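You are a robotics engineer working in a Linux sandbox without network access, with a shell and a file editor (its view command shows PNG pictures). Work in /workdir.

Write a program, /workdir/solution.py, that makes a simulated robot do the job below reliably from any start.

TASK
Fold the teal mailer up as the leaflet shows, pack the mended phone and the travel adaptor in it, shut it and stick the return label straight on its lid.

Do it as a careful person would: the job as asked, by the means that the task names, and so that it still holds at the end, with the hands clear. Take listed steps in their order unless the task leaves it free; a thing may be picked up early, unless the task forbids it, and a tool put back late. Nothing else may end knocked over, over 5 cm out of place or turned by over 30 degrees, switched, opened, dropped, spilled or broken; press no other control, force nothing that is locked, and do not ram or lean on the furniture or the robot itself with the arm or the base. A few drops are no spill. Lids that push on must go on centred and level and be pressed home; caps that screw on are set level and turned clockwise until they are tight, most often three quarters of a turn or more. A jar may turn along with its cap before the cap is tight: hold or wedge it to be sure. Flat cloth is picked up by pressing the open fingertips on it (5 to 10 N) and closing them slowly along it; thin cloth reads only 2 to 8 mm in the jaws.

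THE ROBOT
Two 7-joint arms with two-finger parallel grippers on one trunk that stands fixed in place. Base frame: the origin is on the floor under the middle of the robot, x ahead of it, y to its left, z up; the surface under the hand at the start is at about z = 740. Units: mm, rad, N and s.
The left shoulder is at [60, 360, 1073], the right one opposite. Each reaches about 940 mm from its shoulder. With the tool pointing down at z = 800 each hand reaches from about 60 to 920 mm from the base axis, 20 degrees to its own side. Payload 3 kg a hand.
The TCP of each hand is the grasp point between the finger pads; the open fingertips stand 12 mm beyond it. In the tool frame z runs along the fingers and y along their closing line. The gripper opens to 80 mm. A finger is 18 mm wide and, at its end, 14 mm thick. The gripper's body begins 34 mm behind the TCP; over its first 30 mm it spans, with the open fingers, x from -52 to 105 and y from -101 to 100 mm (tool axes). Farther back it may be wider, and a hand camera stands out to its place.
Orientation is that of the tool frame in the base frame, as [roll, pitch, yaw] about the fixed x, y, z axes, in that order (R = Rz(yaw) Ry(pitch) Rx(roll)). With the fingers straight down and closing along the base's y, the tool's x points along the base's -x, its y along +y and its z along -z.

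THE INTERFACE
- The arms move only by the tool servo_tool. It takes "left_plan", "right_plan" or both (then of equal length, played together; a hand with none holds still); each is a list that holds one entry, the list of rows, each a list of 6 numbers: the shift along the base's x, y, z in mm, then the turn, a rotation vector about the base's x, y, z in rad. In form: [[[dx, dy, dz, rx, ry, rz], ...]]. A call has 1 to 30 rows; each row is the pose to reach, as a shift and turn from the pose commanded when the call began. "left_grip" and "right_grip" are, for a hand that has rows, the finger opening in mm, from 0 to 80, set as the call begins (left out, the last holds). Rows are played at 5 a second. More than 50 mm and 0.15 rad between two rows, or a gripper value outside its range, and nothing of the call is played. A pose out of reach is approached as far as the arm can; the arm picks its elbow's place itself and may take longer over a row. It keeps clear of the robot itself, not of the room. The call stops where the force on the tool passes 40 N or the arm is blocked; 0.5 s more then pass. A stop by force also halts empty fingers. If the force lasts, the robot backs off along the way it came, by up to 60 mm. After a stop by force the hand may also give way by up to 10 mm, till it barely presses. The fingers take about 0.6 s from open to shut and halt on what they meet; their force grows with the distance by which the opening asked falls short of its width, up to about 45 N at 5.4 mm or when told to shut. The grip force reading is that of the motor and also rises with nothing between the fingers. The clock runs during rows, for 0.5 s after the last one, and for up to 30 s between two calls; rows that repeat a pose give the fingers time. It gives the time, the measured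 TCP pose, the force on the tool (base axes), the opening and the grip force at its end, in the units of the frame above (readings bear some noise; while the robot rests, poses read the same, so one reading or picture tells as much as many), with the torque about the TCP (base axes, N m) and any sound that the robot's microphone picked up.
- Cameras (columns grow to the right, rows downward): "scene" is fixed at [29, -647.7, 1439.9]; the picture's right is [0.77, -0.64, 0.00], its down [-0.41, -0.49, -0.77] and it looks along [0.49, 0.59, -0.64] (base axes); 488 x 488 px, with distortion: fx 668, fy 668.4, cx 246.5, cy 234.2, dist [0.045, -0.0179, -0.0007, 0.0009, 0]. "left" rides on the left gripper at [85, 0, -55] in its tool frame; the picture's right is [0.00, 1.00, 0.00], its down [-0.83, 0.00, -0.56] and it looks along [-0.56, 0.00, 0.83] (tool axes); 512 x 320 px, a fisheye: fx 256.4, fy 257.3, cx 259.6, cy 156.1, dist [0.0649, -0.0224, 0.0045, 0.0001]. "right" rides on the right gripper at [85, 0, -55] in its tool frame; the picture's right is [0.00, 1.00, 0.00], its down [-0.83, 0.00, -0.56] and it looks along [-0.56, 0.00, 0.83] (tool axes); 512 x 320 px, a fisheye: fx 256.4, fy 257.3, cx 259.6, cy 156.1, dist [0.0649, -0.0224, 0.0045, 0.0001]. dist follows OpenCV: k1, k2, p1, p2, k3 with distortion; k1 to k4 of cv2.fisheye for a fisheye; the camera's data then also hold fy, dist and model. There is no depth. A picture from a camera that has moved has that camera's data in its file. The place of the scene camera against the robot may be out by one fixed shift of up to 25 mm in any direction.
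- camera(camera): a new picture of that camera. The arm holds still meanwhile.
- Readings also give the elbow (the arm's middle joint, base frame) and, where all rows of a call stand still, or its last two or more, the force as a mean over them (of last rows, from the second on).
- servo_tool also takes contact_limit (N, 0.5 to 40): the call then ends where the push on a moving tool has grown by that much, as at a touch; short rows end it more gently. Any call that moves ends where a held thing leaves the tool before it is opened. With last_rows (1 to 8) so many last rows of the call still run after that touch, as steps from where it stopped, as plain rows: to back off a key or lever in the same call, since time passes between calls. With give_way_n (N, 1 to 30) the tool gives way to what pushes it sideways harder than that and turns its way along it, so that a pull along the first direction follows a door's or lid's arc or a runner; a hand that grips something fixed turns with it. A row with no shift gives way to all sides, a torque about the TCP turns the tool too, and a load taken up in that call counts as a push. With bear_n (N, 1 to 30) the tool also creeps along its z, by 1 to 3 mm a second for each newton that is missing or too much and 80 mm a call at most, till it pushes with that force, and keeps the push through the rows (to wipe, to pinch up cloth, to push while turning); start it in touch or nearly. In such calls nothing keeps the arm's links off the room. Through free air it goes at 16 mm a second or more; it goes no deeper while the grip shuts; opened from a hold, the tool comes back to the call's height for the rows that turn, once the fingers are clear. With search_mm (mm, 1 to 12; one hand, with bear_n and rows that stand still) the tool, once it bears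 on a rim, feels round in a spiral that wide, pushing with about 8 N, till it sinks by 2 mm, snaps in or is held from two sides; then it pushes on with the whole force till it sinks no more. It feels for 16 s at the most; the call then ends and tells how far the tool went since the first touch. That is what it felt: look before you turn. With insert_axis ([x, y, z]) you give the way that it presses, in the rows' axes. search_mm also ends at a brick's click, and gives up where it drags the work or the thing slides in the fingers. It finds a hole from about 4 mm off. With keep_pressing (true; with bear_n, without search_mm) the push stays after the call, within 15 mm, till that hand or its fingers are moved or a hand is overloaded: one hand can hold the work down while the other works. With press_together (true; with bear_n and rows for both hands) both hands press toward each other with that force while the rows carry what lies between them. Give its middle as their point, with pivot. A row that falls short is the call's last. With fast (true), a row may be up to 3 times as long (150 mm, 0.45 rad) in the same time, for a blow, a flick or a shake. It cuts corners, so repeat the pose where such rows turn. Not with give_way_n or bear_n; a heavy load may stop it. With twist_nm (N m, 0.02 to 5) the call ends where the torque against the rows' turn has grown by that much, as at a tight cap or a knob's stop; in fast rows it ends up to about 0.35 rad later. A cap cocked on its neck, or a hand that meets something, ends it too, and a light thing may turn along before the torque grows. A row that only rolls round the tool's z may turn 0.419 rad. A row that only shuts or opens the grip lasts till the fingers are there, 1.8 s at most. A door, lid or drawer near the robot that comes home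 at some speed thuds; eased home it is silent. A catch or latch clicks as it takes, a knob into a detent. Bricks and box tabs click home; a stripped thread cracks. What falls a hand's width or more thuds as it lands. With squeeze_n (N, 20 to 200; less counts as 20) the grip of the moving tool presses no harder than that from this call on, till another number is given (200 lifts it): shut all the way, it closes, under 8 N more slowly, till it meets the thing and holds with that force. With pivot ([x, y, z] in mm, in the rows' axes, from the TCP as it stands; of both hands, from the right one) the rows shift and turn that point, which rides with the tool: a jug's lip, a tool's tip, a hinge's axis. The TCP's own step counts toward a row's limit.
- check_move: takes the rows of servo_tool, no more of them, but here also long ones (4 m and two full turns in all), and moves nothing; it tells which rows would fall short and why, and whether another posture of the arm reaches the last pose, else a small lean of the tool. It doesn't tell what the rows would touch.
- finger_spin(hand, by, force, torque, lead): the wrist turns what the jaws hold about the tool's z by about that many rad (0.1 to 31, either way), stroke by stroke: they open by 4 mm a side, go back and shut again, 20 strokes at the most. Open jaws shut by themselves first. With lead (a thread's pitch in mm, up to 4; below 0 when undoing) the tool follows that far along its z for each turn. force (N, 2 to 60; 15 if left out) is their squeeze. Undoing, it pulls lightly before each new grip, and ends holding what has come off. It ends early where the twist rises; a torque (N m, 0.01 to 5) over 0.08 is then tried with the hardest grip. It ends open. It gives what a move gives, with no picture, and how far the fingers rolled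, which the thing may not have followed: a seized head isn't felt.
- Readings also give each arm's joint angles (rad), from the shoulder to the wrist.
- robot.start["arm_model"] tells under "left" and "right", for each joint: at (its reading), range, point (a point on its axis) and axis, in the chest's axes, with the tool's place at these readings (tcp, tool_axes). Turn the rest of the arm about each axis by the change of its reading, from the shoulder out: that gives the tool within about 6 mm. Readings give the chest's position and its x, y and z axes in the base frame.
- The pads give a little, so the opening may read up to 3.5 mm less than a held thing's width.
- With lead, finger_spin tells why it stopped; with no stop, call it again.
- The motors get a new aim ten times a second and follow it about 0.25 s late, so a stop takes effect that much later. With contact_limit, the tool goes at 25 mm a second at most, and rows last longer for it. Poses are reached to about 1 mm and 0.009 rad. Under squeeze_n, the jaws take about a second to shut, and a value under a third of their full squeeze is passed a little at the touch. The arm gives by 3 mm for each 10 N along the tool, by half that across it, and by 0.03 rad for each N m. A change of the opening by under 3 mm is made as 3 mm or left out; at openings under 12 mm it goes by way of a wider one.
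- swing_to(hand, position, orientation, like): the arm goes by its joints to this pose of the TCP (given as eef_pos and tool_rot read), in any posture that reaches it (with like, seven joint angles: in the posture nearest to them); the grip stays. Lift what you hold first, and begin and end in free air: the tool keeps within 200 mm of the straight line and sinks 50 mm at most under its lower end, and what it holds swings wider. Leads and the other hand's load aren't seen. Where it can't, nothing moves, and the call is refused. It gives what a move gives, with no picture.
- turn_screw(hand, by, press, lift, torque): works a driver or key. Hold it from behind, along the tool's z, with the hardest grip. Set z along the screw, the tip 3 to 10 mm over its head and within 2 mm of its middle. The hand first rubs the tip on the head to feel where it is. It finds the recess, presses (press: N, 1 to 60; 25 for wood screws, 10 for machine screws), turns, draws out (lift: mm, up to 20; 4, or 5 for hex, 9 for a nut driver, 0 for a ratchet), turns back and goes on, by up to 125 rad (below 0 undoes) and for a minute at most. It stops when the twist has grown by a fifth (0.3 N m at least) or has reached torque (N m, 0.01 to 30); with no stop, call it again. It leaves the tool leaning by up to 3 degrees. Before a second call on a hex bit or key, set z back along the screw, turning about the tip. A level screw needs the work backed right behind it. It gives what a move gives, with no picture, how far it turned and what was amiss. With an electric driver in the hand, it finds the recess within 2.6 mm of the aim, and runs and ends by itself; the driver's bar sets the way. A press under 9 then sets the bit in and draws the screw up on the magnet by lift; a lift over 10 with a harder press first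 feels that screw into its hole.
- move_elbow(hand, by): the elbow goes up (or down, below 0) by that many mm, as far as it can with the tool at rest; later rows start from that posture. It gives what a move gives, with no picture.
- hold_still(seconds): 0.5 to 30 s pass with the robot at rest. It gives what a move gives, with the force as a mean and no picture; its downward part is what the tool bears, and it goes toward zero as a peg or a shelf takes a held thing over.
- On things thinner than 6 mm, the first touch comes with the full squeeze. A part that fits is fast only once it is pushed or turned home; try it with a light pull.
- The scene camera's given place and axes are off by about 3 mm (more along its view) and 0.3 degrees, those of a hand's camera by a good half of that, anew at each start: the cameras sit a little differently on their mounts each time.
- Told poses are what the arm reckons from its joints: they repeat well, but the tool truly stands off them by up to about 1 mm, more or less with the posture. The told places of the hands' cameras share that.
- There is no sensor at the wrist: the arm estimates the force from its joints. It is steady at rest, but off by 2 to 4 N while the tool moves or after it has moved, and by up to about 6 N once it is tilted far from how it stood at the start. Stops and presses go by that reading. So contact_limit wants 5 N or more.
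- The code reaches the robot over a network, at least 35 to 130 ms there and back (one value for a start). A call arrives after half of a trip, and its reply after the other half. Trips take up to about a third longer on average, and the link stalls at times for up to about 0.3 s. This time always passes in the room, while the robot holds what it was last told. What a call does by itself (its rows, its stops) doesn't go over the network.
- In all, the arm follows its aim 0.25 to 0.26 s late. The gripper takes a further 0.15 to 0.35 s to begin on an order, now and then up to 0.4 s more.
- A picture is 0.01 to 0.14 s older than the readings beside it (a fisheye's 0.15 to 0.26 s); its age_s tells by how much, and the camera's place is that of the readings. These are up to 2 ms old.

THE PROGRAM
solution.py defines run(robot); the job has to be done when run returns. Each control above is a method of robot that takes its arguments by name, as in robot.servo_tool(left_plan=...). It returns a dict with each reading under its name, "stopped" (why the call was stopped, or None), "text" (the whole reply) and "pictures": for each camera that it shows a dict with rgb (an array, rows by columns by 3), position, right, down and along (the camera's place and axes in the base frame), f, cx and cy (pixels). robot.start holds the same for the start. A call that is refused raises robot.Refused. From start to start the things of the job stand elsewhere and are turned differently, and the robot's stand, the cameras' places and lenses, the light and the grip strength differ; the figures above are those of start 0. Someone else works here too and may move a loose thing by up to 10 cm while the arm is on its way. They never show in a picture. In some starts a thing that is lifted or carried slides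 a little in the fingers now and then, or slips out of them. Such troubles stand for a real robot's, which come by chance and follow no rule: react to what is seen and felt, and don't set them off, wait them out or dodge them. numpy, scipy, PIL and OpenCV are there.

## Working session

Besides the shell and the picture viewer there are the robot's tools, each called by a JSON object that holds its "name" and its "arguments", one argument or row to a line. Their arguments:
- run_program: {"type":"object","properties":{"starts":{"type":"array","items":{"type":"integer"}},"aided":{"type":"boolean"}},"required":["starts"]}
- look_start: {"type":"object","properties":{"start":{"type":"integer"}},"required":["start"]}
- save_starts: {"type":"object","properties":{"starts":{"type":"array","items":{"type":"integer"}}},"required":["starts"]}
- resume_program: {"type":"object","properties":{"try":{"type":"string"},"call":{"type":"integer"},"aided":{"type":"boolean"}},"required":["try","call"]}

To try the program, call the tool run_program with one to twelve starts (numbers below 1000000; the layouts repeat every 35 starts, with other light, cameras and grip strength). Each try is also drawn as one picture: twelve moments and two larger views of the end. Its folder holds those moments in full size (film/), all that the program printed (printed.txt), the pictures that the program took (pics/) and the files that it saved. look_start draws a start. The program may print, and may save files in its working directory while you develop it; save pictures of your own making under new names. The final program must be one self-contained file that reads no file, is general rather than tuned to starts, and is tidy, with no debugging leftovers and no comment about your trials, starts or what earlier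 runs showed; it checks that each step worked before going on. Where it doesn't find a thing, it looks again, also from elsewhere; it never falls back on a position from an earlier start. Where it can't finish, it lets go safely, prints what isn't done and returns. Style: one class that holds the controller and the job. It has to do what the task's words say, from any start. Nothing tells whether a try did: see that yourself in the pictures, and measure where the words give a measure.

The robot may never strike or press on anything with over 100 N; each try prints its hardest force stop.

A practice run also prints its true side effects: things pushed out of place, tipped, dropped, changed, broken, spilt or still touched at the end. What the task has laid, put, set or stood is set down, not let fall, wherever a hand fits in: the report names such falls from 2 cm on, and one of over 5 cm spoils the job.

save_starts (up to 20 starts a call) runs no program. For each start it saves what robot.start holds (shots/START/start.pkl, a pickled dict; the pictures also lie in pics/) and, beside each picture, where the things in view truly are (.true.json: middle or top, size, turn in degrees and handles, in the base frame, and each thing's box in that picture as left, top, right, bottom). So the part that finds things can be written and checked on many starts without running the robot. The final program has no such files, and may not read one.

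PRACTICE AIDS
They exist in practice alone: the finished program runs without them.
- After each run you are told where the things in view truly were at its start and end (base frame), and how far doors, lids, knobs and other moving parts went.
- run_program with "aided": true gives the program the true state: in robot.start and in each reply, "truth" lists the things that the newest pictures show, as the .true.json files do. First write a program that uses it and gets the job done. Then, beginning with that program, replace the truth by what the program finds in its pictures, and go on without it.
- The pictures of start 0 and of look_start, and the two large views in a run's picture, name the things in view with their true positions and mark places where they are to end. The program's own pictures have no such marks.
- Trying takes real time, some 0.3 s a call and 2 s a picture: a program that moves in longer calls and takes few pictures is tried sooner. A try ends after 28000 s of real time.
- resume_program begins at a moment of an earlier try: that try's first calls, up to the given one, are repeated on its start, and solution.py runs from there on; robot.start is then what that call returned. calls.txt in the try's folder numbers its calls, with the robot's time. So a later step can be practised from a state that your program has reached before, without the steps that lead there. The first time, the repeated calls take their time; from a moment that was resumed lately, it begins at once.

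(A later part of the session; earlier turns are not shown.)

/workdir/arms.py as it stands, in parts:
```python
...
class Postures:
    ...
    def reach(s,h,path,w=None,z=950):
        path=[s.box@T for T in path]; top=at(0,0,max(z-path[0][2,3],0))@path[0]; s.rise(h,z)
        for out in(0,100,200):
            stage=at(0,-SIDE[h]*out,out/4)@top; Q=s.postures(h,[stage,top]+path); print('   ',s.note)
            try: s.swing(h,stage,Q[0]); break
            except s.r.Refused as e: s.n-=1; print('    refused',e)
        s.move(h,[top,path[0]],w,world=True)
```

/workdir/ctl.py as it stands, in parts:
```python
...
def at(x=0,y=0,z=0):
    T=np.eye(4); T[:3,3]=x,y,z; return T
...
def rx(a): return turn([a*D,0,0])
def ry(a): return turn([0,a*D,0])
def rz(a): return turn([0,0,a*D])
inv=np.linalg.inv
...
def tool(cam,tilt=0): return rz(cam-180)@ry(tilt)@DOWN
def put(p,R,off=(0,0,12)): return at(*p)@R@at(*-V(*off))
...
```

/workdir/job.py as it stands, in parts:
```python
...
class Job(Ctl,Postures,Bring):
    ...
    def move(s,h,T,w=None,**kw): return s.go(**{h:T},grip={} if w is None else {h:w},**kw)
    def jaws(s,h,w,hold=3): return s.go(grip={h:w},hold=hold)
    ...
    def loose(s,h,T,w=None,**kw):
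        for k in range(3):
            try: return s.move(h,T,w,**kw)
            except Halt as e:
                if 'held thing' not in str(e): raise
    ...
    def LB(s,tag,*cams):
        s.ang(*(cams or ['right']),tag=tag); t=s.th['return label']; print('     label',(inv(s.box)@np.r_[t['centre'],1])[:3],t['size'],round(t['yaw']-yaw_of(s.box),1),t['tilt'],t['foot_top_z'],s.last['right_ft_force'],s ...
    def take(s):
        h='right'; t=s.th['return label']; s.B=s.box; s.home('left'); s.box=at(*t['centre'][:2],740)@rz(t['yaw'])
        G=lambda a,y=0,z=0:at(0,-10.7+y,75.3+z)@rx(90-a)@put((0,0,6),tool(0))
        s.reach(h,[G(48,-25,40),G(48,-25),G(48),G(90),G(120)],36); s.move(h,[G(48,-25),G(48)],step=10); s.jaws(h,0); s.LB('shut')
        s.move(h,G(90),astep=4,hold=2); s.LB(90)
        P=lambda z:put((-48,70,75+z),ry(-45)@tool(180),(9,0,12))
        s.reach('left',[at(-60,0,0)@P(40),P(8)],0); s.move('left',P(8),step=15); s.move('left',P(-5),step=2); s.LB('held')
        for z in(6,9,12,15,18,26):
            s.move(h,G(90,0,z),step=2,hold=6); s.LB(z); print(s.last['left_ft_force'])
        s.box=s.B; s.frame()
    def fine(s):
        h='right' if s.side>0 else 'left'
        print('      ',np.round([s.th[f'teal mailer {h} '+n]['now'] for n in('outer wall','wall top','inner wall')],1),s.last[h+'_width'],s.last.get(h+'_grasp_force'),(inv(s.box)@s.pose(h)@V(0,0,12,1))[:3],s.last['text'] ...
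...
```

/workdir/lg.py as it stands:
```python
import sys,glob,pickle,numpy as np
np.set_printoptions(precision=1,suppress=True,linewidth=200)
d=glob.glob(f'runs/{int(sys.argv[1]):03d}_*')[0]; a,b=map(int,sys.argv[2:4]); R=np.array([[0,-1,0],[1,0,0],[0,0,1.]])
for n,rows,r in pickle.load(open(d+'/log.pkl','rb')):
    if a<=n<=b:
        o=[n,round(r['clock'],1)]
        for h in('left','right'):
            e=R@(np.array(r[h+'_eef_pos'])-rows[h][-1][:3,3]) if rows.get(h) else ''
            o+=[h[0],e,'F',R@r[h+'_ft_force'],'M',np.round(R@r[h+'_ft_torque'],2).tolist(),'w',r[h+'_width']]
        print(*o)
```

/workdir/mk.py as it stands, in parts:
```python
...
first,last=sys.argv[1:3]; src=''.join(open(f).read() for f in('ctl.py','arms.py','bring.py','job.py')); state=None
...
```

{"name": "resume_program", "arguments": {
  "try": "074_start33",
  "call": 448,
  "aided": true
}}

```text
start 33: the program ran to its end; ended at 727 s after 27 calls; force stops 0; side effects: ret label feed is still touched; picture: runs/080_start33/film.png
truly, at the start (base frame, mm): teal mailer middle [545.0, 33.0, 741.0], turned -99.0 degrees; mended phone middle [655.0, 378.0, 748.0], turned 86.0 degrees; teal mailer inside top [549.0, 32.0, 743.0], turned -99.0 degrees; travel adaptor middle [496.0, 517.0, 751.0], turned 148.0 degrees; return label middle [546.0, -275.0, 815.0], turned -81.0 degrees; label feeder middle [596.0, -267.0, 777.0], turned -81.0 degrees; teal mailer right lid wing middle [692.0, -92.0, 741.0], turned to 0.0 degrees (shut 90.0, open 0.0); teal mailer right back ear middle [609.0, -86.0, 741.0], turned to 0.0 degrees (shut 90.0, open 0.0); teal mailer right wall top middle [521.0, -120.0, 741.0], turned to -0.0 degrees (shut 90.0, open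 0.0); teal mailer right outer wall middle [526.0, -86.0, 741.0], turned to -0.0 degrees (shut 90.0, open 0.0); teal mailer right inner wall middle [516.0, -154.0, 741.0], turned to -0.0 degrees (shut 90.0, open 0.0); teal mailer lid middle [707.0, 7.0, 741.0], turned to -0.0 degrees (shut 90.0, open 0.0); teal mailer left inner wall middle [574.0, 219.0, 741.0], turned to -0.0 degrees (shut 90.0, open 0.0); teal mailer back wall middle [627.0, 20.0, 741.0], turned to -0.0 degrees (shut 90.0, open 0.0); teal mailer left wall top middle [569.0, 186.0, 741.0], turned to -0.0 degrees (shut 90.0, open 0.0); teal mailer tuck flap middle [784.0, -5.0, 741.0], turned to -0.0 degrees (shut 90.0, open 0.0)
truly, at the end (base frame, mm): return label middle [544.0, -276.0, 815.0], turned -81.0 degrees; label feeder middle [595.0, -268.0, 777.0], turned -81.0 degrees; teal mailer right wall top middle [521.0, -8.0, 805.0], turned to 89.5 degrees (shut 90.0, open 0.0); teal mailer right outer wall middle [521.0, -11.0, 773.0], turned to 89.6 degrees (shut 90.0, open 0.0); teal mailer right inner wall middle [521.0, -4.0, 774.0], turned to 89.9 degrees (shut 90.0, open 0.0); laptop disk middle [568.0, -525.0, 797.0], turned 0.0 degrees; drive stand middle [568.0, -525.0, 754.0], turned 0.0 degrees; teal mailer back wall middle [574.0, 75.0, 773.0], turned to 91.2 degrees (shut 90.0, open 0.0); teal mailer lid middle [524.0, 77.0, 802.0], turned to 91.5 degrees (shut 90.0, open 0.0); teal mailer tuck flap middle [475.0, 79.0, 772.0], turned to 88.1 degrees (shut 90.0, open 0.0); teal mailer front wall middle [472.0, 79.0, 773.0], turned to 89.2 degrees (shut 90.0, open 0.0); red power lead middle [556.0, -630.0, 743.0]; teal mailer left lid wing middle [528.0, 154.0, 779.0], turned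 to 90.7 degrees (shut 90.0, open 0.0); teal mailer left wall top middle [527.0, 162.0, 805.0], turned to 86.4 degrees (shut 90.0, open 0.0); teal mailer left outer wall middle [527.0, 166.0, 773.0], turned to 89.6 degrees (shut 90.0, open 0.0)
truly, parts that move: teal mailer right lid wing turns from 90 (shut) to 0 (open) degrees: 0 at the start, 0 to 90.2 on the way, 90.2 at the end; teal mailer right back ear turns from 90 (shut) to 0 (open) degrees: 0 at the start, 0 to 0 on the way, 0 at the end; teal mailer right wall top turns from 90 (shut) to 0 (open) degrees: -0 at the start, -0 to 89.5 on the way, 89.5 at the end; teal mailer right outer wall turns from 90 (shut) to 0 (open) degrees: -0 at the start, -0 to 89.6 on the way, 89.6 at the end; teal mailer right inner wall turns from 90 (shut) to 0 (open) degrees: -0 at the start, -0 to 89.9 on the way, 89.9 at the end; teal mailer lid turns from 90 (shut) to 0 (open) degrees: -0 at the start, -0 to 91.5 on the way, 91.5 at the end; teal mailer left inner wall turns from 90 (shut) to 0 (open) degrees: -0 at the start, -0 to 93 on the way, 93 at the end; teal mailer back wall turns from 90 (shut) to 0 (open) degrees: -0 at the start, -0 to 91.2 on the way, 91.2 at the end
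== take 448 686
    left margin 0.40 out 330 free 60 [-1.69, 0.41, 1.75, 2.39, -0.52, 0.9, 0.42]
    right margin 0.24 out 324 free 60 [1.3, -0.43, -1.34, 2.66, -2.21, 0.24, 0.25]
[456] shut lW=91 L=92 K=88
     label [-0.  0. 83.] [88.0, 64.0, 0.0] 0.0 0 [815.0, 832.0] [1.7, -1.3, 3.3] 0.4
[458] 90 lW=91 L=92 K=88
     label [-0.  0. 86.] [88.0, 64.0, 0.0] 0.0 0 [815.0, 837.0] [-0.6, 0.0, 0.9] 0.4
    left margin 0.40 out 275 free 60 [-0.21, 1.0, 1.05, 1.8, -0.63, 0.25, -0.49]
[463] held lW=91 L=92 K=88
     label [-0.  0. 86.] [88.0, 64.0, 0.0] 0.0 0 [815.0, 837.0] [-0.4, 0.1, -0.1] 0.4
[465] 6 lW=91 L=92 K=88
     label [-0.  0. 86.] [88.0, 64.0, 0.0] 0.0 0 [815.0, 837.0] [0.5, 0.6, -6.1] 0.4
[-3.6, 2.3, 11.9]
[467] 9 lW=91 L=92 K=88
     label [-0.  0. 86.] [88.0, 64.0, 0.0] 0.0 0 [815.0, 837.0] [-0.2, 0.1, -3.7] 0.2
[-3.6, 2.1, 11.7]
[469] 12 lW=91 L=92 K=88
     label [-0.  0. 86.] [88.0, 64.0, 0.0] 0.0 0 [815.0, 837.0] [1.0, 1.5, -5.8] 0.0
[-3.7, 2.4, 11.8]
[471] 15 lW=91 L=92 K=88
     label [-0.  0. 86.] [88.0, 64.0, 0.0] 0.0 0 [815.0, 837.0] [0.9, 2.1, -13.4] 0.0
[-3.6, 2.5, 12.1]
[473] 18 lW=91 L=92 K=88
     label [ 0.2  1.  88. ] [88.0, 64.0, 0.0] 0.0 1 [817.0, 840.0] [3.1, 2.4, -18.3] 0.0
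[-1.1, 2.4, 11.6]
   # 474 ['stopped in row 8 (right hand): the held thing left the tool; the commanded pose is now the measured one']
HALT stopped in row 8 (right hand): the held thing left the tool; the commanded pose is now the measured one olution.py", line 359, in take
[474]  l p [-50.9  69.6  90.2] e [-0.8 -0.4  5.4] F [-0.7  0.5  1.5] w 0.0 r p [ -0.1 -10.9 119.6] e [0. 0. 0.] F [-0.5  0.3 -0.6] w 0.0
[475]  lW=91 L=92 K=88
```

```bash
cd /workdir && python3 - <<'E'
s=open('job.py').read()
a=s.index("    def take(s):"); b=s.index("    def fine(s")
s=s[:a]+'''    def take(s):
        h='right'; t=s.th['return label']; s.box=at(*t['centre'][:2],740)@rz(t['yaw'])
        for x in(0,32,-32):
            G=lambda a,y=0,z=0:at(x,-10.7+y,75.6+z)@rx(90-a)@put((0,0,8),tool(0))
            s.reach(h,[G(45,-25,40),G(45,-25),G(45)],36); s.move(h,[G(45,-25),G(45)],step=10); s.jaws(h,0); s.LB(('shut',x))
            for y,z in((-4,2),(-2,8),(0,14)): s.loose(h,G(45,y,z),step=2,hold=4); s.LB((y,z))
            if s.th['return label']['centre'][2]>830 and s.th['label feeder']['centre'][2]<779: break
            s.loose(h,G(45),step=2); s.jaws(h,36); s.loose(h,G(45,-25),step=5); s.LB('off')
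'''+s[b:]
open('job.py','w').write(s)
E
python3 mk.py take take
```

```text
(no output)
```

{"name": "run_program", "arguments": {
  "starts": [33],
  "aided": true
}}

```text
start 33: the program ran to its end; ended at 66 s after 47 calls; force stops 0; side effects: none; picture: runs/081_start33/film.png
truly, at the start (base frame, mm): teal mailer middle [545.0, 33.0, 741.0], turned -99.0 degrees; mended phone middle [655.0, 378.0, 748.0], turned 86.0 degrees; teal mailer inside top [549.0, 32.0, 743.0], turned -99.0 degrees; travel adaptor middle [496.0, 517.0, 751.0], turned 148.0 degrees; return label middle [546.0, -275.0, 815.0], turned -81.0 degrees; label feeder middle [596.0, -267.0, 777.0], turned -81.0 degrees; teal mailer right lid wing middle [692.0, -92.0, 741.0], turned to 0.0 degrees (shut 90.0, open 0.0); teal mailer right back ear middle [609.0, -86.0, 741.0], turned to 0.0 degrees (shut 90.0, open 0.0); teal mailer right wall top middle [521.0, -120.0, 741.0], turned to -0.0 degrees (shut 90.0, open 0.0); teal mailer right outer wall middle [526.0, -86.0, 741.0], turned to -0.0 degrees (shut 90.0, open 0.0); teal mailer right inner wall middle [516.0, -154.0, 741.0], turned to -0.0 degrees (shut 90.0, open 0.0); teal mailer lid middle [707.0, 7.0, 741.0], turned to -0.0 degrees (shut 90.0, open 0.0); teal mailer left inner wall middle [574.0, 219.0, 741.0], turned to -0.0 degrees (shut 90.0, open 0.0); teal mailer back wall middle [627.0, 20.0, 741.0], turned to -0.0 degrees (shut 90.0, open 0.0); teal mailer left wall top middle [569.0, 186.0, 741.0], turned to -0.0 degrees (shut 90.0, open 0.0); teal mailer tuck flap middle [784.0, -5.0, 741.0], turned to -0.0 degrees (shut 90.0, open 0.0)
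truly, at the end (base frame, mm): teal mailer middle [545.0, 33.0, 741.0], turned -99.0 degrees; mended phone middle [655.0, 378.0, 748.0], turned 86.0 degrees; teal mailer inside top [549.0, 32.0, 743.0], turned -99.0 degrees; travel adaptor middle [496.0, 517.0, 751.0], turned 148.0 degrees; return label middle [548.0, -277.0, 815.0], turned -80.0 degrees; label feeder middle [596.0, -268.0, 777.0], turned -80.0 degrees; teal mailer right inner wall middle [516.0, -154.0, 741.0], turned to -0.0 degrees (shut 90.0, open 0.0); teal mailer right wall top middle [521.0, -120.0, 741.0], turned to -0.0 degrees (shut 90.0, open 0.0); teal mailer right outer wall middle [526.0, -86.0, 741.0], turned to -0.0 degrees (shut 90.0, open 0.0); teal mailer right front ear middle [448.0, -61.0, 741.0], turned to -0.0 degrees (shut 90.0, open 0.0); teal mailer right back ear middle [609.0, -86.0, 741.0], turned to 0.0 degrees (shut 90.0, open 0.0); teal mailer right lid wing middle [692.0, -92.0, 741.0], turned to 0.0 degrees (shut 90.0, open 0.0); drive stand middle [568.0, -525.0, 754.0], turned 0.0 degrees; teal mailer front wall middle [463.0, 46.0, 741.0], turned to 0.0 degrees (shut 90.0, open 0.0); teal mailer back wall middle [627.0, 20.0, 741.0], turned to -0.0 degrees (shut 90.0, open 0.0); teal mailer lid middle [707.0, 7.0, 741.0], turned to -0.0 degrees (shut 90.0, open 0.0)
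truly, parts that move: teal mailer right lid wing turns from 90 (shut) to 0 (open) degrees: 0 at the start, 0 to 0 on the way, 0 at the end; teal mailer right back ear turns from 90 (shut) to 0 (open) degrees: 0 at the start, 0 to 0 on the way, 0 at the end; teal mailer right wall top turns from 90 (shut) to 0 (open) degrees: -0 at the start, -0 to -0 on the way, -0 at the end; teal mailer right outer wall turns from 90 (shut) to 0 (open) degrees: -0 at the start, -0 to -0 on the way, -0 at the end; teal mailer right inner wall turns from 90 (shut) to 0 (open) degrees: -0 at the start, -0 to -0 on the way, -0 at the end; teal mailer lid turns from 90 (shut) to 0 (open) degrees: -0 at the start, -0 to -0 on the way, -0 at the end; teal mailer left inner wall turns from 90 (shut) to 0 (open) degrees: -0 at the start, -0 to -0 on the way, -0 at the end; teal mailer back wall turns from 90 (shut) to 0 (open) degrees: -0 at the start, -0 to -0 on the way, -0 at the end
== take 0 0
    right margin 0.14 out 330 free 60 [1.29, -0.45, -1.32, 2.67, -2.35, 0.28, 0.38]
[5] ('shut', 0) | base [-304.4   47.2    1. ] yaw -99.0 t0
     label [-0.7  2.1 83. ] [88.0, 64.0, 0.0] 0.0 0 [815.0, 830.0] [-6.5, -2.3, 14.5] 0.4
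[7] (-4, 2) | base [-304.4   47.2    1. ] yaw -99.0 t0
     label [-0.7  2.1 83. ] [88.0, 64.0, 0.0] 0.0 0 [815.0, 830.0] [3.5, 3.1, 6.6] 0.4
[9] (-2, 8) | base [-304.4   47.2    1. ] yaw -99.0 t0
     label [-0.7  2.1 85. ] [88.0, 64.0, 0.0] 0.0 1 [816.0, 833.0] [-1.0, -0.6, -9.2] 0.4
[11] (0, 14) | base [-304.4   47.2    1. ] yaw -99.0 t0
     label [ 0.8  4.9 89. ] [88.0, 64.0, 0.0] 0.0 3 [819.0, 838.0] [2.8, -1.8, -10.5] 0.2
[15] off | base [-304.4   47.2    1. ] yaw -99.0 t0
     label [ 1.  -0.2 75. ] [88.0, 64.0, 0.0] 1.0 0 [815.0, 816.0] [1.7, -0.8, 1.4] 36.3
    right margin 0.10 out 306 free 60 [1.26, -0.46, -1.38, 2.64, -2.42, 0.22, 0.36]
[21] ('shut', 32) | base [-304.4   47.2    1. ] yaw -99.0 t0
     label [ 0.3  2.  83. ] [88.0, 64.0, 0.0] 1.0 0 [815.0, 830.0] [-5.1, -4.7, 11.5] 0.2
[23] (-4, 2) | base [-304.4   47.2    1. ] yaw -99.0 t0
     label [ 0.3  2.  83. ] [88.0, 64.0, 0.0] 1.0 0 [815.0, 830.0] [5.7, -0.9, 3.1] 0.2
[25] (-2, 8) | base [-304.4   47.2    1. ] yaw -99.0 t0
     label [ 0.3  2.  83. ] [88.0, 64.0, 0.0] 1.0 0 [815.0, 831.0] [2.1, 0.0, -12.0] 0.2
[27] (0, 14) | base [-304.4   47.2    1. ] yaw -99.0 t0
     label [ 0.8  4.9 88. ] [88.0, 64.0, 0.0] 1.0 3 [819.0, 837.0] [3.8, -0.4, -12.2] 0.2
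[31] off | base [-304.4   47.2    1. ] yaw -99.0 t0
     label [ 2.1  0.7 76. ] [88.0, 64.0, 0.0] 1.0 0 [815.0, 816.0] [1.4, -0.5, 1.7] 36.3
    right margin 0.18 out 330 free 60 [1.34, -0.42, -1.27, 2.68, -2.29, 0.32, 0.42]
[37] ('shut', -32) | base [-304.4   47.2    1. ] yaw -99.0 t0
     label [ 1.5  2.8 83. ] [88.0, 64.0, 0.0] 1.0 0 [815.0, 831.0] [-2.0, -1.4, 5.2] 0.2
[39] (-4, 2) | base [-304.4   47.2    1. ] yaw -99.0 t0
     label [ 1.5  2.8 83. ] [88.0, 64.0, 0.0] 1.0 0 [815.0, 831.0] [8.4, 2.1, -2.7] 0.2
[41] (-2, 8) | base [-304.4   47.2    1. ] yaw -99.0 t0
     label [ 2.3  1.7 87. ] [88.0, 64.0, 0.0] 1.0 12 [815.0, 838.0] [1.1, -1.0, -0.8] 0.2
[43] (0, 14) | base [-304.4   47.2    1. ] yaw -99.0 t0
     label [ 1.6  3.8 89. ] [88.0, 64.0, 0.0] 1.0 20 [815.0, 844.0] [0.4, -1.7, 0.2] 0.2
[47] off | base [-304.4   47.2    1. ] yaw -99.0 t0
     label [ 2.3  1.7 75. ] [88.0, 64.0, 0.0] 1.0 0 [815.0, 816.0] [0.9, -1.7, 0.6] 36.3
```

```bash
cd /workdir && python3 - <<'E'
from PIL import Image
import glob
fs=sorted(glob.glob('runs/081_start33/pics/*right.png'))[-10:]
o=Image.new('RGB',(1600,900))
for i,f in enumerate(fs):
    o.paste(Image.open(f).crop((170,40,350,293)).resize((320,450),Image.LANCZOS),(320*(i%5),450*(i//5)))
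o.save('v/m1.png')
E
```

```text
(no output)
```

View /workdir/v/m1.png

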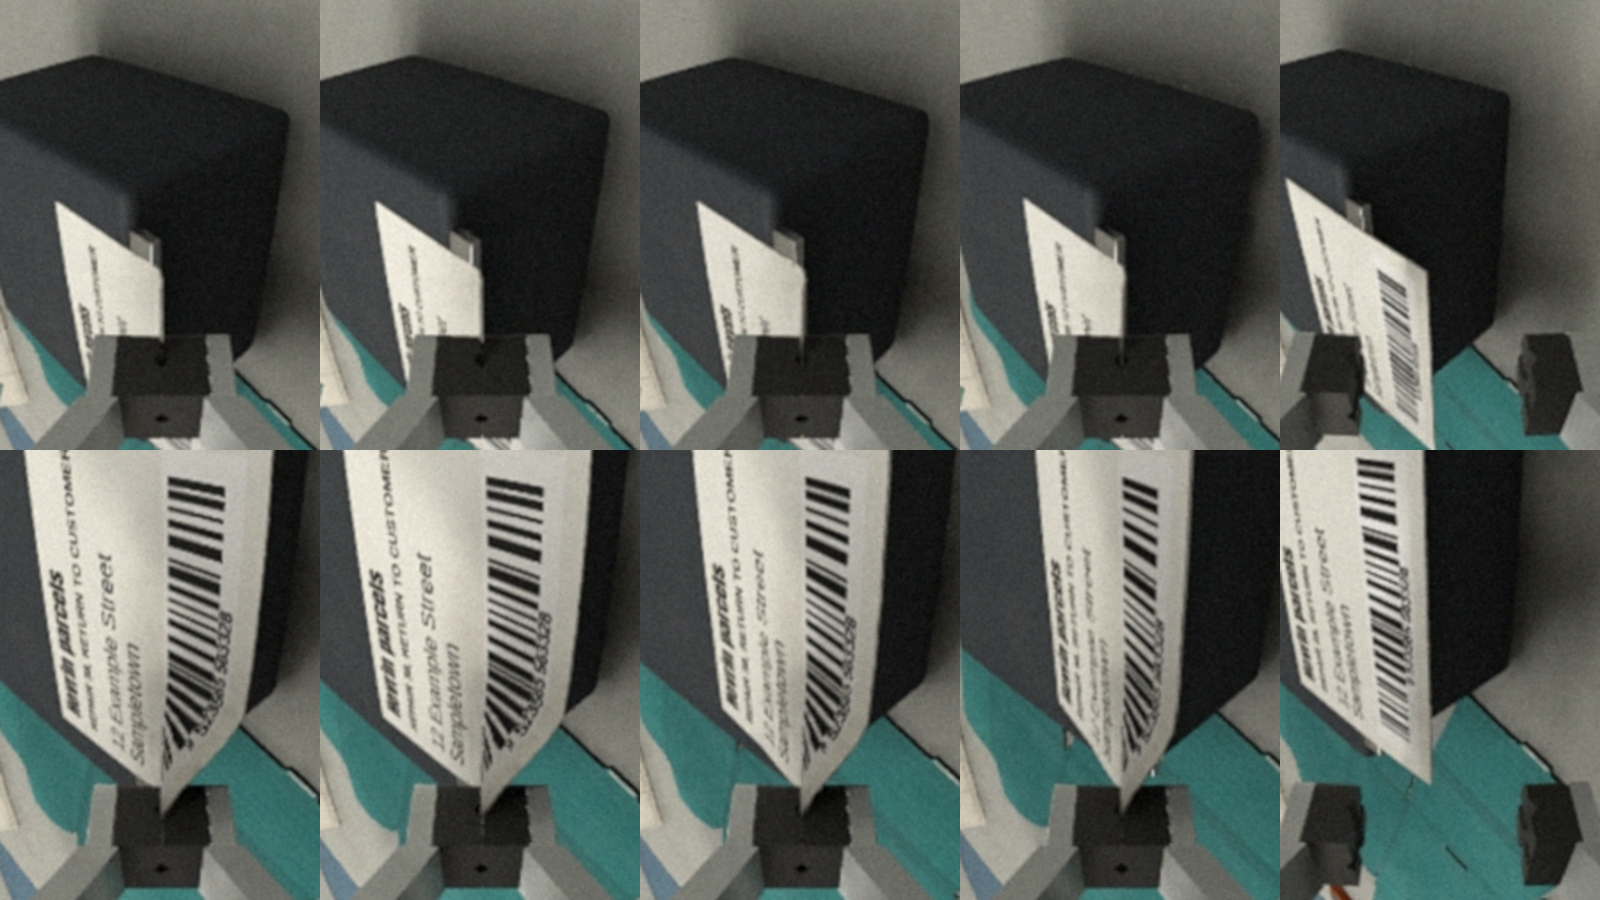

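```bash
cd /workdir && python3 - <<'E'
s=open('job.py').read()
s=s.replace("for x in(0,32,-32):","for x in(-32,32,0):").replace("at(x,-10.7+y,75.6+z)@rx(90-a)@put((0,0,8),tool(0))","at(x,-10.7+y,75.6+z)@rx(90-a)@put((0,0,9),tool(0))").replace("G(45","G(50")
s=s.replace("for y,z in((-4,2),(-2,8),(0,14)):","for y,z in((-2,1),(-4,2),(-2,8),(0,14)):").replace("if s.th['return label']['centre'][2]>830 and s.th['label feeder']['centre'][2]<779: break","if s.th['return label']['tilt']>8:\n                for y,z in((0,30),(0,60)): s.loose(h,G(50,y,z),step=4,hold=4); s.LB((y,z))\n                break")
open('job.py','w').write(s)
E
python3 mk.py take take
```

```text
(no output)
```

{"name": "run_program", "arguments": {
  "starts": [33],
  "aided": true
}}

```text
start 33: the program ran to its end; ended at 72 s after 53 calls; force stops 0; side effects: none; picture: runs/082_start33/film.png
truly, at the start (base frame, mm): teal mailer middle [545.0, 33.0, 741.0], turned -99.0 degrees; mended phone middle [655.0, 378.0, 748.0], turned 86.0 degrees; teal mailer inside top [549.0, 32.0, 743.0], turned -99.0 degrees; travel adaptor middle [496.0, 517.0, 751.0], turned 148.0 degrees; return label middle [546.0, -275.0, 815.0], turned -81.0 degrees; label feeder middle [596.0, -267.0, 777.0], turned -81.0 degrees; teal mailer right lid wing middle [692.0, -92.0, 741.0], turned to 0.0 degrees (shut 90.0, open 0.0); teal mailer right back ear middle [609.0, -86.0, 741.0], turned to 0.0 degrees (shut 90.0, open 0.0); teal mailer right wall top middle [521.0, -120.0, 741.0], turned to -0.0 degrees (shut 90.0, open 0.0); teal mailer right outer wall middle [526.0, -86.0, 741.0], turned to -0.0 degrees (shut 90.0, open 0.0); teal mailer right inner wall middle [516.0, -154.0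, 741.0], turned to -0.0 degrees (shut 90.0, open 0.0); teal mailer lid middle [707.0, 7.0, 741.0], turned to -0.0 degrees (shut 90.0, open 0.0); teal mailer left inner wall middle [574.0, 219.0, 741.0], turned to -0.0 degrees (shut 90.0, open 0.0); teal mailer back wall middle [627.0, 20.0, 741.0], turned to -0.0 degrees (shut 90.0, open 0.0); teal mailer left wall top middle [569.0, 186.0, 741.0], turned to -0.0 degrees (shut 90.0, open 0.0); teal mailer tuck flap middle [784.0, -5.0, 741.0], turned to -0.0 degrees (shut 90.0, open 0.0)
truly, at the end (base frame, mm): teal mailer middle [545.0, 33.0, 741.0], turned -99.0 degrees; mended phone middle [655.0, 378.0, 748.0], turned 86.0 degrees; teal mailer inside top [549.0, 32.0, 743.0], turned -99.0 degrees; travel adaptor middle [496.0, 517.0, 751.0], turned 148.0 degrees; return label middle [543.0, -275.0, 815.0], turned -81.0 degrees; label feeder middle [593.0, -266.0, 777.0], turned -81.0 degrees; teal mailer right inner wall middle [516.0, -154.0, 741.0], turned to -0.0 degrees (shut 90.0, open 0.0); teal mailer right wall top middle [521.0, -120.0, 741.0], turned to -0.0 degrees (shut 90.0, open 0.0); teal mailer right outer wall middle [526.0, -86.0, 741.0], turned to -0.0 degrees (shut 90.0, open 0.0); teal mailer right back ear middle [609.0, -86.0, 741.0], turned to 0.0 degrees (shut 90.0, open 0.0); teal mailer right front ear middle [448.0, -61.0, 741.0], turned to -0.0 degrees (shut 90.0, open 0.0); drive stand middle [568.0, -525.0, 754.0], turned 0.0 degrees; teal mailer right lid wing middle [692.0, -92.0, 741.0], turned to 0.0 degrees (shut 90.0, open 0.0); teal mailer back wall middle [627.0, 20.0, 741.0], turned to -0.0 degrees (shut 90.0, open 0.0); teal mailer front wall middle [463.0, 46.0,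 741.0], turned to 0.0 degrees (shut 90.0, open 0.0); teal mailer left inner wall middle [574.0, 219.0, 741.0], turned to -0.0 degrees (shut 90.0, open 0.0)
truly, parts that move: teal mailer right lid wing turns from 90 (shut) to 0 (open) degrees: 0 at the start, 0 to 0 on the way, 0 at the end; teal mailer right back ear turns from 90 (shut) to 0 (open) degrees: 0 at the start, 0 to 0 on the way, 0 at the end; teal mailer right wall top turns from 90 (shut) to 0 (open) degrees: -0 at the start, -0 to -0 on the way, -0 at the end; teal mailer right outer wall turns from 90 (shut) to 0 (open) degrees: -0 at the start, -0 to -0 on the way, -0 at the end; teal mailer right inner wall turns from 90 (shut) to 0 (open) degrees: -0 at the start, -0 to -0 on the way, -0 at the end; teal mailer lid turns from 90 (shut) to 0 (open) degrees: -0 at the start, -0 to -0 on the way, -0 at the end; teal mailer left inner wall turns from 90 (shut) to 0 (open) degrees: -0 at the start, -0 to -0 on the way, -0 at the end; teal mailer back wall turns from 90 (shut) to 0 (open) degrees: -0 at the start, -0 to -0 on the way, -0 at the end
0.7] 0.4
[9] (-4, 2) | base [-304.4   47.2    1. ] yaw -99.0 t0
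     label [ 0.3  2.  84. ] [88.0, 64.0, 0.0] 0.0 0 [815.0, 832.0] [6.3, 1.0, -0.2] 0.4
[11] (-2, 8) | base [-304.4   47.2    1. ] yaw -99.0 t0
     label [ 0.3  2.  87. ] [88.0, 64.0, 0.0] 0.0 2 [818.0, 836.0] [4.0, -1.4, -11.1] 0.4
[13] (0, 14) | base [-304.4   47.2    1. ] yaw -99.0 t0
     label [ 0.6  4.  92. ] [88.0, 64.0, 0.0] 0.0 5 [822.0, 843.0] [3.2, -3.1, -12.6] 0.2
[17] off | base [-304.4   47.2    1. ] yaw -99.0 t0
     label [-1.8 -4.8 75. ] [88.0, 64.0, 0.0] -1.0 0 [815.0, 816.0] [1.2, -0.4, 1.1] 36.3
    right margin 0.28 out 307 free 60 [1.24, -0.4, -1.38, 2.63, -2.17, 0.15, 0.14]
[23] ('shut', 32) | base [-304.4   47.2    1. ] yaw -99.0 t0
     label [-1.6 -3.8 84. ] [88.0, 64.0, 0.0] 0.0 0 [815.0, 832.0] [-10.4, -5.1, 4.4] 0.2
[25] (-2, 1) | base [-304.4   47.2    1. ] yaw -99.0 t0
     label [-1.6 -3.8 83. ] [88.0, 64.0, 0.0] 0.0 0 [815.0, 832.0] [-5.4, -3.0, 2.8] 0.2
[27] (-4, 2) | base [-304.4   47.2    1. ] yaw -99.0 t0
     label [-1.6 -3.8 83. ] [88.0, 64.0, 0.0] 0.0 0 [815.0, 832.0] [-1.8, -2.6, 0.1] 0.2
[29] (-2, 8) | base [-304.4   47.2    1. ] yaw -99.0 t0
     label [-2.1 -0.7 87. ] [88.0, 64.0, 0.0] 0.0 2 [817.0, 836.0] [-1.2, -2.6, -8.8] 0.2
[31] (0, 14) | base [-304.4   47.2    1. ] yaw -99.0 t0
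     label [-1.7  2.3 91. ] [88.0, 64.0, 0.0] 0.0 4 [821.0, 841.0] [1.5, -1.7, -10.9] 0.2
[35] off | base [-304.4   47.2    1. ] yaw -99.0 t0
     label [-0.5 -3.  75. ] [88.0, 64.0, 0.0] 0.0 0 [815.0, 816.0] [0.9, -1.7, 0.7] 36.3
    right margin 0.30 out 330 free 60 [1.28, -0.4, -1.33, 2.66, -2.11, 0.21, 0.16]
[41] ('shut', 0) | base [-304.4   47.2    1. ] yaw -99.0 t0
     label [-1.5 -2.8 84. ] [88.0, 64.0, 0.0] 0.0 0 [815.0, 832.0] [-10.3, -4.1, 6.3] 0.2
[43] (-2, 1) | base [-304.4   47.2    1. ] yaw -99.0 t0
     label [-1.5 -2.8 84. ] [88.0, 64.0, 0.0] 0.0 0 [815.0, 832.0] [-6.6, -0.9, -0.1] 0.2
[45] (-4, 2) | base [-304.4   47.2    1. ] yaw -99.0 t0
     label [-1.5 -2.8 83. ] [88.0, 64.0, 0.0] 0.0 0 [815.0, 832.0] [-1.0, 1.1, -3.4] 0.2
[47] (-2, 8) | base [-304.4   47.2    1. ] yaw -99.0 t0
     label [-1.   0.2 87. ] [88.0, 64.0, 0.0] 0.0 2 [818.0, 837.0] [-1.0, -1.6, -9.4] 0.2
[49] (0, 14) | base [-304.4   47.2    1. ] yaw -99.0 t0
     label [-1.5  3.3 91. ] [88.0, 64.0, 0.0] 0.0 4 [821.0, 842.0] [3.1, -0.3, -12.6] 0.2
[53] off | base [-304.4   47.2    1. ] yaw -99.0 t0
     label [-0.5 -3.  75. ] [88.0, 64.0, 0.0] 0.0 0 [815.0, 816.0] [0.1, -1.3, 0.8] 36.3
```

```bash
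cd /workdir && python3 lg.py 81 34 47; python3 - <<'E'
s=open('job.py').read()
a=s.index("    def take(s):"); b=s.index("    def fine(s")
s=s[:a]+'''    def take(s):
        h='right'; t=s.th['return label']; s.box=at(*t['centre'][:2],740)@rz(t['yaw'])
        G=lambda y,z:put((0,y,z),rx(48)@tool(0))
        s.reach(h,[G(-50,120),G(-42,82),G(-19,82)],30); s.move(h,[G(-42,82),G(-19,82)],step=10); s.jaws(h,0); s.LB('shut')
        for y,z in((-22,85),(-25,88),(-29,92),(-35,98),(-45,112),(-55,140)): s.loose(h,G(y,z),step=3,hold=3); s.LB((y,z)); print('    feeder',(inv(s.box)@np.r_[s.th['label feeder']['centre'],1])[:3])
'''+s[b:]
open('job.py','w').write(s)
E
python3 mk.py take take
```

```text
34 49.2 l  F [-0.2  1.3 -0.3] M [-0.01, -0.18, 0.02] w 80.0 r [-1.2 -1.   0.2] F [2.5 0.2 2.2] M [0.03, 0.11, 0.47] w 36.3
35 51.2 l  F [-0.6 -1.  -0.4] M [0.11, -0.23, 0.07] w 80.0 r [-1.1 -0.4 -0.4] F [ 1.9 -0.6  0.4] M [0.06, 0.38, 0.37] w 36.3
36 53.1 l  F [-1.2 -0.6 -0.8] M [0.1, -0.3, 0.04] w 80.0 r [-1.4 -1.6  1.2] F [ 1.4 -2.   5.2] M [-0.07, 0.07, 0.33] w 0.2
38 55.3 l  F [-0.3  0.   0.2] M [0.11, -0.17, 0.14] w 80.0 r [-1.8  2.3 -0.8] F [-2.1  8.4 -2.7] M [-0.13, 0.24, 0.48] w 0.2
40 57.7 l  F [-0.5 -1.3 -0.4] M [0.2, -0.17, 0.09] w 80.0 r [-1.1 -1.   0.5] F [ 1.   1.1 -0.8] M [0.15, 0.22, 0.38] w 0.2
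42 60.1 l  F [-0.6 -1.2 -0.5] M [0.18, -0.18, 0.09] w 80.0 r [-1.2 -0.5  0.1] F [1.7 0.4 0.2] M [-0.03, 0.17, 0.19] w 0.2
44 62.4 l  F [-0.7 -1.9  0.3] M [0.28, -0.24, 0.04] w 80.0 r [-0.6 -1.   1.2] F [ 2.2 -0.6  6. ] M [-0.22, 0.13, 0.29] w 0.2
45 64.4 l  F [-0.7 -0.9  0.2] M [0.12, -0.11, -0.01] w 80.0 r [-0.6 -0.9  0.1] F [1.7 1.  0.1] M [-0.15, 0.27, 0.31] w 36.3
46 66.1 l  F [ 0.6 -0.2 -0.4] M [0.05, 0.0, 0.04] w 80.0 r [-1.3 -0.7  0.5] F [1.7 0.9 0.6] M [0.16, 0.38, 0.31] w 36.3
```

{"name": "run_program", "arguments": {
  "starts": [33],
  "aided": true
}}

```text
start 33: the program ran to its end; ended at 23 s after 17 calls; force stops 0; side effects: ret label is still touched; picture: runs/083_start33/film.png
truly, at the start (base frame, mm): teal mailer middle [545.0, 33.0, 741.0], turned -99.0 degrees; mended phone middle [655.0, 378.0, 748.0], turned 86.0 degrees; teal mailer inside top [549.0, 32.0, 743.0], turned -99.0 degrees; travel adaptor middle [496.0, 517.0, 751.0], turned 148.0 degrees; return label middle [546.0, -275.0, 815.0], turned -81.0 degrees; label feeder middle [596.0, -267.0, 777.0], turned -81.0 degrees; teal mailer right lid wing middle [692.0, -92.0, 741.0], turned to 0.0 degrees (shut 90.0, open 0.0); teal mailer right back ear middle [609.0, -86.0, 741.0], turned to 0.0 degrees (shut 90.0, open 0.0); teal mailer right wall top middle [521.0, -120.0, 741.0], turned to -0.0 degrees (shut 90.0, open 0.0); teal mailer right outer wall middle [526.0, -86.0, 741.0], turned to -0.0 degrees (shut 90.0, open 0.0); teal mailer right inner wall middle [516.0, -154.0, 741.0], turned to -0.0 degrees (shut 90.0, open 0.0); teal mailer lid middle [707.0, 7.0, 741.0], turned to -0.0 degrees (shut 90.0, open 0.0); teal mailer left inner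 wall middle [574.0, 219.0, 741.0], turned to -0.0 degrees (shut 90.0, open 0.0); teal mailer back wall middle [627.0, 20.0, 741.0], turned to -0.0 degrees (shut 90.0, open 0.0); teal mailer left wall top middle [569.0, 186.0, 741.0], turned to -0.0 degrees (shut 90.0, open 0.0); teal mailer tuck flap middle [784.0, -5.0, 741.0], turned to -0.0 degrees (shut 90.0, open 0.0)
truly, at the end (base frame, mm): teal mailer middle [545.0, 33.0, 741.0], turned -99.0 degrees; mended phone middle [655.0, 378.0, 748.0], turned 86.0 degrees; teal mailer inside top [549.0, 32.0, 743.0], turned -99.0 degrees; travel adaptor middle [496.0, 517.0, 751.0], turned 148.0 degrees; return label middle [513.0, -281.0, 862.0], turned -81.0 degrees; label feeder middle [539.0, -277.0, 801.0], turned -81.0 degrees; teal mailer right inner wall middle [516.0, -154.0, 741.0], turned to -0.0 degrees (shut 90.0, open 0.0); teal mailer right wall top middle [521.0, -120.0, 741.0], turned to -0.0 degrees (shut 90.0, open 0.0); teal mailer right outer wall middle [526.0, -86.0, 741.0], turned to -0.0 degrees (shut 90.0, open 0.0); laptop disk middle [568.0, -525.0, 797.0], turned 0.0 degrees; teal mailer right front ear middle [448.0, -61.0, 741.0], turned to -0.0 degrees (shut 90.0, open 0.0); teal mailer right back ear middle [609.0, -86.0, 741.0], turned to 0.0 degrees (shut 90.0, open 0.0); drive stand middle [568.0, -525.0, 754.0], turned 0.0 degrees; teal mailer right lid wing middle [692.0, -92.0, 741.0], turned to 0.0 degrees (shut 90.0, open 0.0); teal mailer left inner wall middle [574.0, 219.0, 741.0], turned to -0.0 degrees (shut 90.0, open 0.0); teal mailer left wall top middle [569.0, 186.0, 741.0], turned to -0.0 degrees (shut 90.0, open 0.0)
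truly, parts that move: teal mailer right lid wing turns from 90 (shut) to 0 (open) degrees: 0 at the start, 0 to 0 on the way, 0 at the end; teal mailer right back ear turns from 90 (shut) to 0 (open) degrees: 0 at the start, 0 to 0 on the way, 0 at the end; teal mailer right wall top turns from 90 (shut) to 0 (open) degrees: -0 at the start, -0 to -0 on the way, -0 at the end; teal mailer right outer wall turns from 90 (shut) to 0 (open) degrees: -0 at the start, -0 to -0 on the way, -0 at the end; teal mailer right inner wall turns from 90 (shut) to 0 (open) degrees: -0 at the start, -0 to -0 on the way, -0 at the end; teal mailer lid turns from 90 (shut) to 0 (open) degrees: -0 at the start, -0 to -0 on the way, -0 at the end; teal mailer left inner wall turns from 90 (shut) to 0 (open) degrees: -0 at the start, -0 to -0 on the way, -0 at the end; teal mailer back wall turns from 90 (shut) to 0 (open) degrees: -0 at the start, -0 to -0 on the way, -0 at the end
== take 0 0
    right margin 0.05 out 328 free 60 [1.26, -0.53, -1.3, 2.72, -2.44, 0.35, 0.42]
[5] shut | base [-304.4   47.2    1. ] yaw -99.0 t0
     label [-0.8  1.1 82. ] [88.0, 64.0, 0.0] 0.0 0 [815.0, 829.0] [-6.4, -2.5, 14.0] 0.2
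[7] (-22, 85) | base [-304.4   47.2    1. ] yaw -99.0 t0
     label [-0.8  1.1 82. ] [88.0, 64.0, 0.0] 0.0 0 [815.0, 830.0] [1.5, 2.0, 3.8] 0.2
    feeder [-0.8 52.8 37. ]
[9] (-25, 88) | base [-304.4   47.2    1. ] yaw -99.0 t0
     label [-0.  0. 83.] [88.0, 64.0, 0.0] 0.0 0 [815.0, 830.0] [6.9, 2.8, -5.3] 0.0
    feeder [-0.1 50.6 37. ]
[11] (-29, 92) | base [-304.4   47.2    1. ] yaw -99.0 t0
     label [ 0.  -6.1 84. ] [88.0, 64.0, 0.0] 0.0 1 [816.0, 833.0] [4.4, -0.4, -11.6] 0.2
    feeder [-0.  44.6 38. ]
[13] (-35, 98) | base [-304.4   47.2    1. ] yaw -99.0 t0
     label [  0.1 -12.2  90. ] [88.0, 64.0, 0.0] 0.0 4 [821.0, 839.0] [2.0, -2.1, -10.9] 0.2
    feeder [ 0.7 36.3 42. ]
[15] (-45, 112) | base [-304.4   47.2    1. ] yaw -99.0 t0
     label [  0.5 -22.4 101. ] [88.0, 64.0, 0.0] 0.0 11 [829.0, 853.0] [1.1, -1.3, -10.3] 0.2
    feeder [ 0.2 20.2 48. ]
[17] (-55, 140) | base [-304.4   47.2    1. ] yaw -99.0 t0
     label [  0.8 -33.5 122. ] [88.0, 64.0, 0.0] 0.0 29 [844.0, 880.0] [2.8, -1.8, -12.3] 0.2
    feeder [ 0.9 -7.2 61. ]
```

```bash
cd /workdir && python3 - <<'E'
s=open('job.py').read()
a=s.index("    def take(s):"); b=s.index("    def fine(s")
s=s[:a]+'''    def take(s):
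        h='right'; t=s.th['return label']; s.box=at(*t['centre'][:2],740)@rz(t['yaw']); R=s.box[:3,:3].T
        G=lambda a,y=0,z=0:at(34,-10.7+y,75.6+z)@rx(90-a)@put((0,0,9),tool(0))
        s.reach(h,[G(50,-25,40),G(50,-25),G(50)],36); s.move(h,[G(50,-25),G(50,-1)],step=10); s.jaws(h,0)
        P=lambda z:put((-48,30,75+z),ry(-35)@tool(180),(9,0,12))
        s.reach('left',[at(-60,0,0)@P(40),P(8)],0); s.move('left',P(8),step=15); s.move('left',P(-8),step=2); s.LB('held'); print(s.last['left_ft_force'])
        for d in np.arange(1.5,18,1.5):
            s.loose(h,G(50,-1-d*0.5,d*0.87),step=1,hold=4); print(d,R@s.last[h+'_ft_force'],np.round(R@s.last[h+'_ft_torque'],2).tolist(),s.last[h+'_width'],s.last['left_ft_force'][2])
        s.LB('end')
'''+s[b:]
open('job.py','w').write(s)
E
python3 mk.py take take
```

```text
(no output)
```

{"name": "run_program", "arguments": {
  "starts": [33],
  "aided": true
}}

```text
start 33: the program ran to its end; ended at 39 s after 21 calls; force stops 0; side effects: ret label feed is still touched; ret label is still touched; picture: runs/084_start33/film.png
truly, at the start (base frame, mm): teal mailer middle [545.0, 33.0, 741.0], turned -99.0 degrees; mended phone middle [655.0, 378.0, 748.0], turned 86.0 degrees; teal mailer inside top [549.0, 32.0, 743.0], turned -99.0 degrees; travel adaptor middle [496.0, 517.0, 751.0], turned 148.0 degrees; return label middle [546.0, -275.0, 815.0], turned -81.0 degrees; label feeder middle [596.0, -267.0, 777.0], turned -81.0 degrees; teal mailer right lid wing middle [692.0, -92.0, 741.0], turned to 0.0 degrees (shut 90.0, open 0.0); teal mailer right back ear middle [609.0, -86.0, 741.0], turned to 0.0 degrees (shut 90.0, open 0.0); teal mailer right wall top middle [521.0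, -120.0, 741.0], turned to -0.0 degrees (shut 90.0, open 0.0); teal mailer right outer wall middle [526.0, -86.0, 741.0], turned to -0.0 degrees (shut 90.0, open 0.0); teal mailer right inner wall middle [516.0, -154.0, 741.0], turned to -0.0 degrees (shut 90.0, open 0.0); teal mailer lid middle [707.0, 7.0, 741.0], turned to -0.0 degrees (shut 90.0, open 0.0); teal mailer left inner wall middle [574.0, 219.0, 741.0], turned to -0.0 degrees (shut 90.0, open 0.0); teal mailer back wall middle [627.0, 20.0, 741.0], turned to -0.0 degrees (shut 90.0, open 0.0); teal mailer left wall top middle [569.0, 186.0, 741.0], turned to -0.0 degrees (shut 90.0, open 0.0); teal mailer tuck flap middle [784.0, -5.0, 741.0], turned to -0.0 degrees (shut 90.0, open 0.0)
truly, at the end (base frame, mm): teal mailer middle [545.0, 33.0, 741.0], turned -99.0 degrees; mended phone middle [655.0, 378.0, 748.0], turned 86.0 degrees; teal mailer inside top [549.0, 32.0, 743.0], turned -99.0 degrees; travel adaptor middle [496.0, 517.0, 751.0], turned 148.0 degrees; return label middle [539.0, -276.0, 830.0], turned -82.0 degrees; label feeder middle [595.0, -268.0, 777.0], turned -81.0 degrees; teal mailer right inner wall middle [516.0, -154.0, 741.0], turned to -0.0 degrees (shut 90.0, open 0.0); teal mailer right wall top middle [521.0, -120.0, 741.0], turned to -0.0 degrees (shut 90.0, open 0.0); teal mailer right back ear middle [609.0, -86.0, 741.0], turned to 0.0 degrees (shut 90.0, open 0.0); teal mailer right outer wall middle [526.0, -86.0, 741.0], turned to -0.0 degrees (shut 90.0, open 0.0); teal mailer right lid wing middle [692.0, -92.0, 741.0], turned to 0.0 degrees (shut 90.0, open 0.0); teal mailer right front ear middle [448.0, -61.0, 741.0], turned to -0.0 degrees (shut 90.0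, open 0.0); drive stand middle [568.0, -525.0, 754.0], turned 0.0 degrees; teal mailer back wall middle [627.0, 20.0, 741.0], turned to -0.0 degrees (shut 90.0, open 0.0); teal mailer lid middle [707.0, 7.0, 741.0], turned to -0.0 degrees (shut 90.0, open 0.0); teal mailer front wall middle [463.0, 46.0, 741.0], turned to 0.0 degrees (shut 90.0, open 0.0)
truly, parts that move: teal mailer right lid wing turns from 90 (shut) to 0 (open) degrees: 0 at the start, 0 to 0 on the way, 0 at the end; teal mailer right back ear turns from 90 (shut) to 0 (open) degrees: 0 at the start, 0 to 0 on the way, 0 at the end; teal mailer right wall top turns from 90 (shut) to 0 (open) degrees: -0 at the start, -0 to -0 on the way, -0 at the end; teal mailer right outer wall turns from 90 (shut) to 0 (open) degrees: -0 at the start, -0 to -0 on the way, -0 at the end; teal mailer right inner wall turns from 90 (shut) to 0 (open) degrees: -0 at the start, -0 to -0 on the way, -0 at the end; teal mailer lid turns from 90 (shut) to 0 (open) degrees: -0 at the start, -0 to -0 on the way, -0 at the end; teal mailer left inner wall turns from 90 (shut) to 0 (open) degrees: -0 at the start, -0 to -0 on the way, -0 at the end; teal mailer back wall turns from 90 (shut) to 0 (open) degrees: -0 at the start, -0 to -0 on the way, -0 at the end
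== take 0 0
    right margin 0.30 out 297 free 60 [1.25, -0.44, -1.4, 2.65, -2.13, 0.19, 0.07]
    left margin 0.40 out 279 free 60 [-0.24, 1.03, 1.16, 1.8, -0.97, 0.5, -0.16]
[9] held | base [-304.4   47.2    1. ] yaw -99.0 t0
     label [-1.   0.2 84. ] [88.0, 64.0, 0.0] 0.0 0 [815.0, 832.0] [-1.7, -3.6, 6.5] 0.2
[-3.2, 3.6, 14.7]
1.5 [2.1 1.  0.3] [0.27, 0.24, 0.18] 0.2 14.9
3.0 [ 1.7  0.  -3.4] [0.23, 0.16, 0.13] 0.2 15.0
4.5 [ 1.6  3.4 -7.2] [0.22, 0.09, 0.09] 0.2 15.2
6.0 [-0.5  4.9 -9.4] [0.2, 0.09, -0.02] 0.2 15.0
7.5 [ -1.    6.2 -13. ] [0.17, 0.04, 0.03] 0.2 15.2
9.0 [ -2.5   9.1 -16.7] [0.2, -0.02, 0.16] 0.2 15.6
10.5 [ 1.   0.8 -0.3] [0.13, 0.32, 0.06] 0.2 14.8
12.0 [1.  0.8 0.3] [0.08, 0.32, 0.17] 0.2 14.9
13.5 [ 1.7 -0.7  0. ] [0.24, 0.5, 0.03] 0.2 15.1
15.0 [1.5 0.4 0.6] [0.11, 0.33, 0.07] 0.2 14.9
16.5 [1.3 1.3 0.6] [0.01, 0.24, 0.22] 0.2 14.8
[21] end | base [-304.4   47.2    1. ] yaw -99.0 t0
     label [-0.1 -7.1 90. ] [88.0, 64.0, 0.0] -1.0 20 [815.0, 845.0] [1.5, -1.1, 0.6] 0.2
```

```bash
cd /workdir && python3 - <<'E'
s=open('job.py').read()
a=s.index("    def take(s):"); b=s.index("    def fine(s")
s=s[:a]+'''    def take(s):
        h='right'; t=s.th['return label']; s.box=at(*t['centre'][:2],740)@rz(t['yaw']); R=s.box[:3,:3].T
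        G=lambda a,y=0,z=0,M=np.eye(4):at(0,-10.7+y,75.6+z)@M@rx(90-a)@put((0,0,8),tool(0))
        s.reach(h,[G(50,-25,40),G(50,-25),G(50)],36); s.move(h,[G(50,-25),G(50,-2)],step=10); s.jaws(h,0)
        def show(tag): print(tag,R@s.last[h+'_ft_force'],np.round(R@s.last[h+'_ft_torque'],2).tolist(),s.last[h+'_width'])
        show('shut')
        for name,Ms in(('x-',[at(-2),at(-4),at(-6)]),('x+',[at(2),at(4),at(6)]),('yaw+',[rz(2),rz(4)]),('yaw-',[rz(-2),rz(-4)]),('roll+',[ry(2),ry(5)]),('roll-',[ry(-2),ry(-5)])):
            for M in Ms: s.loose(h,G(50,-2,1,M),step=1,astep=1,hold=6); show(name)
            s.loose(h,G(50,-2,7),step=1.5,hold=3); show('   lift')
            if s.last[h+'_ft_force'][2]>-4: break
            s.loose(h,G(50,-2,1),step=1.5)
        s.LB('end')
'''+s[b:]
open('job.py','w').write(s)
E
python3 mk.py take take
```

```text
(no output)
```

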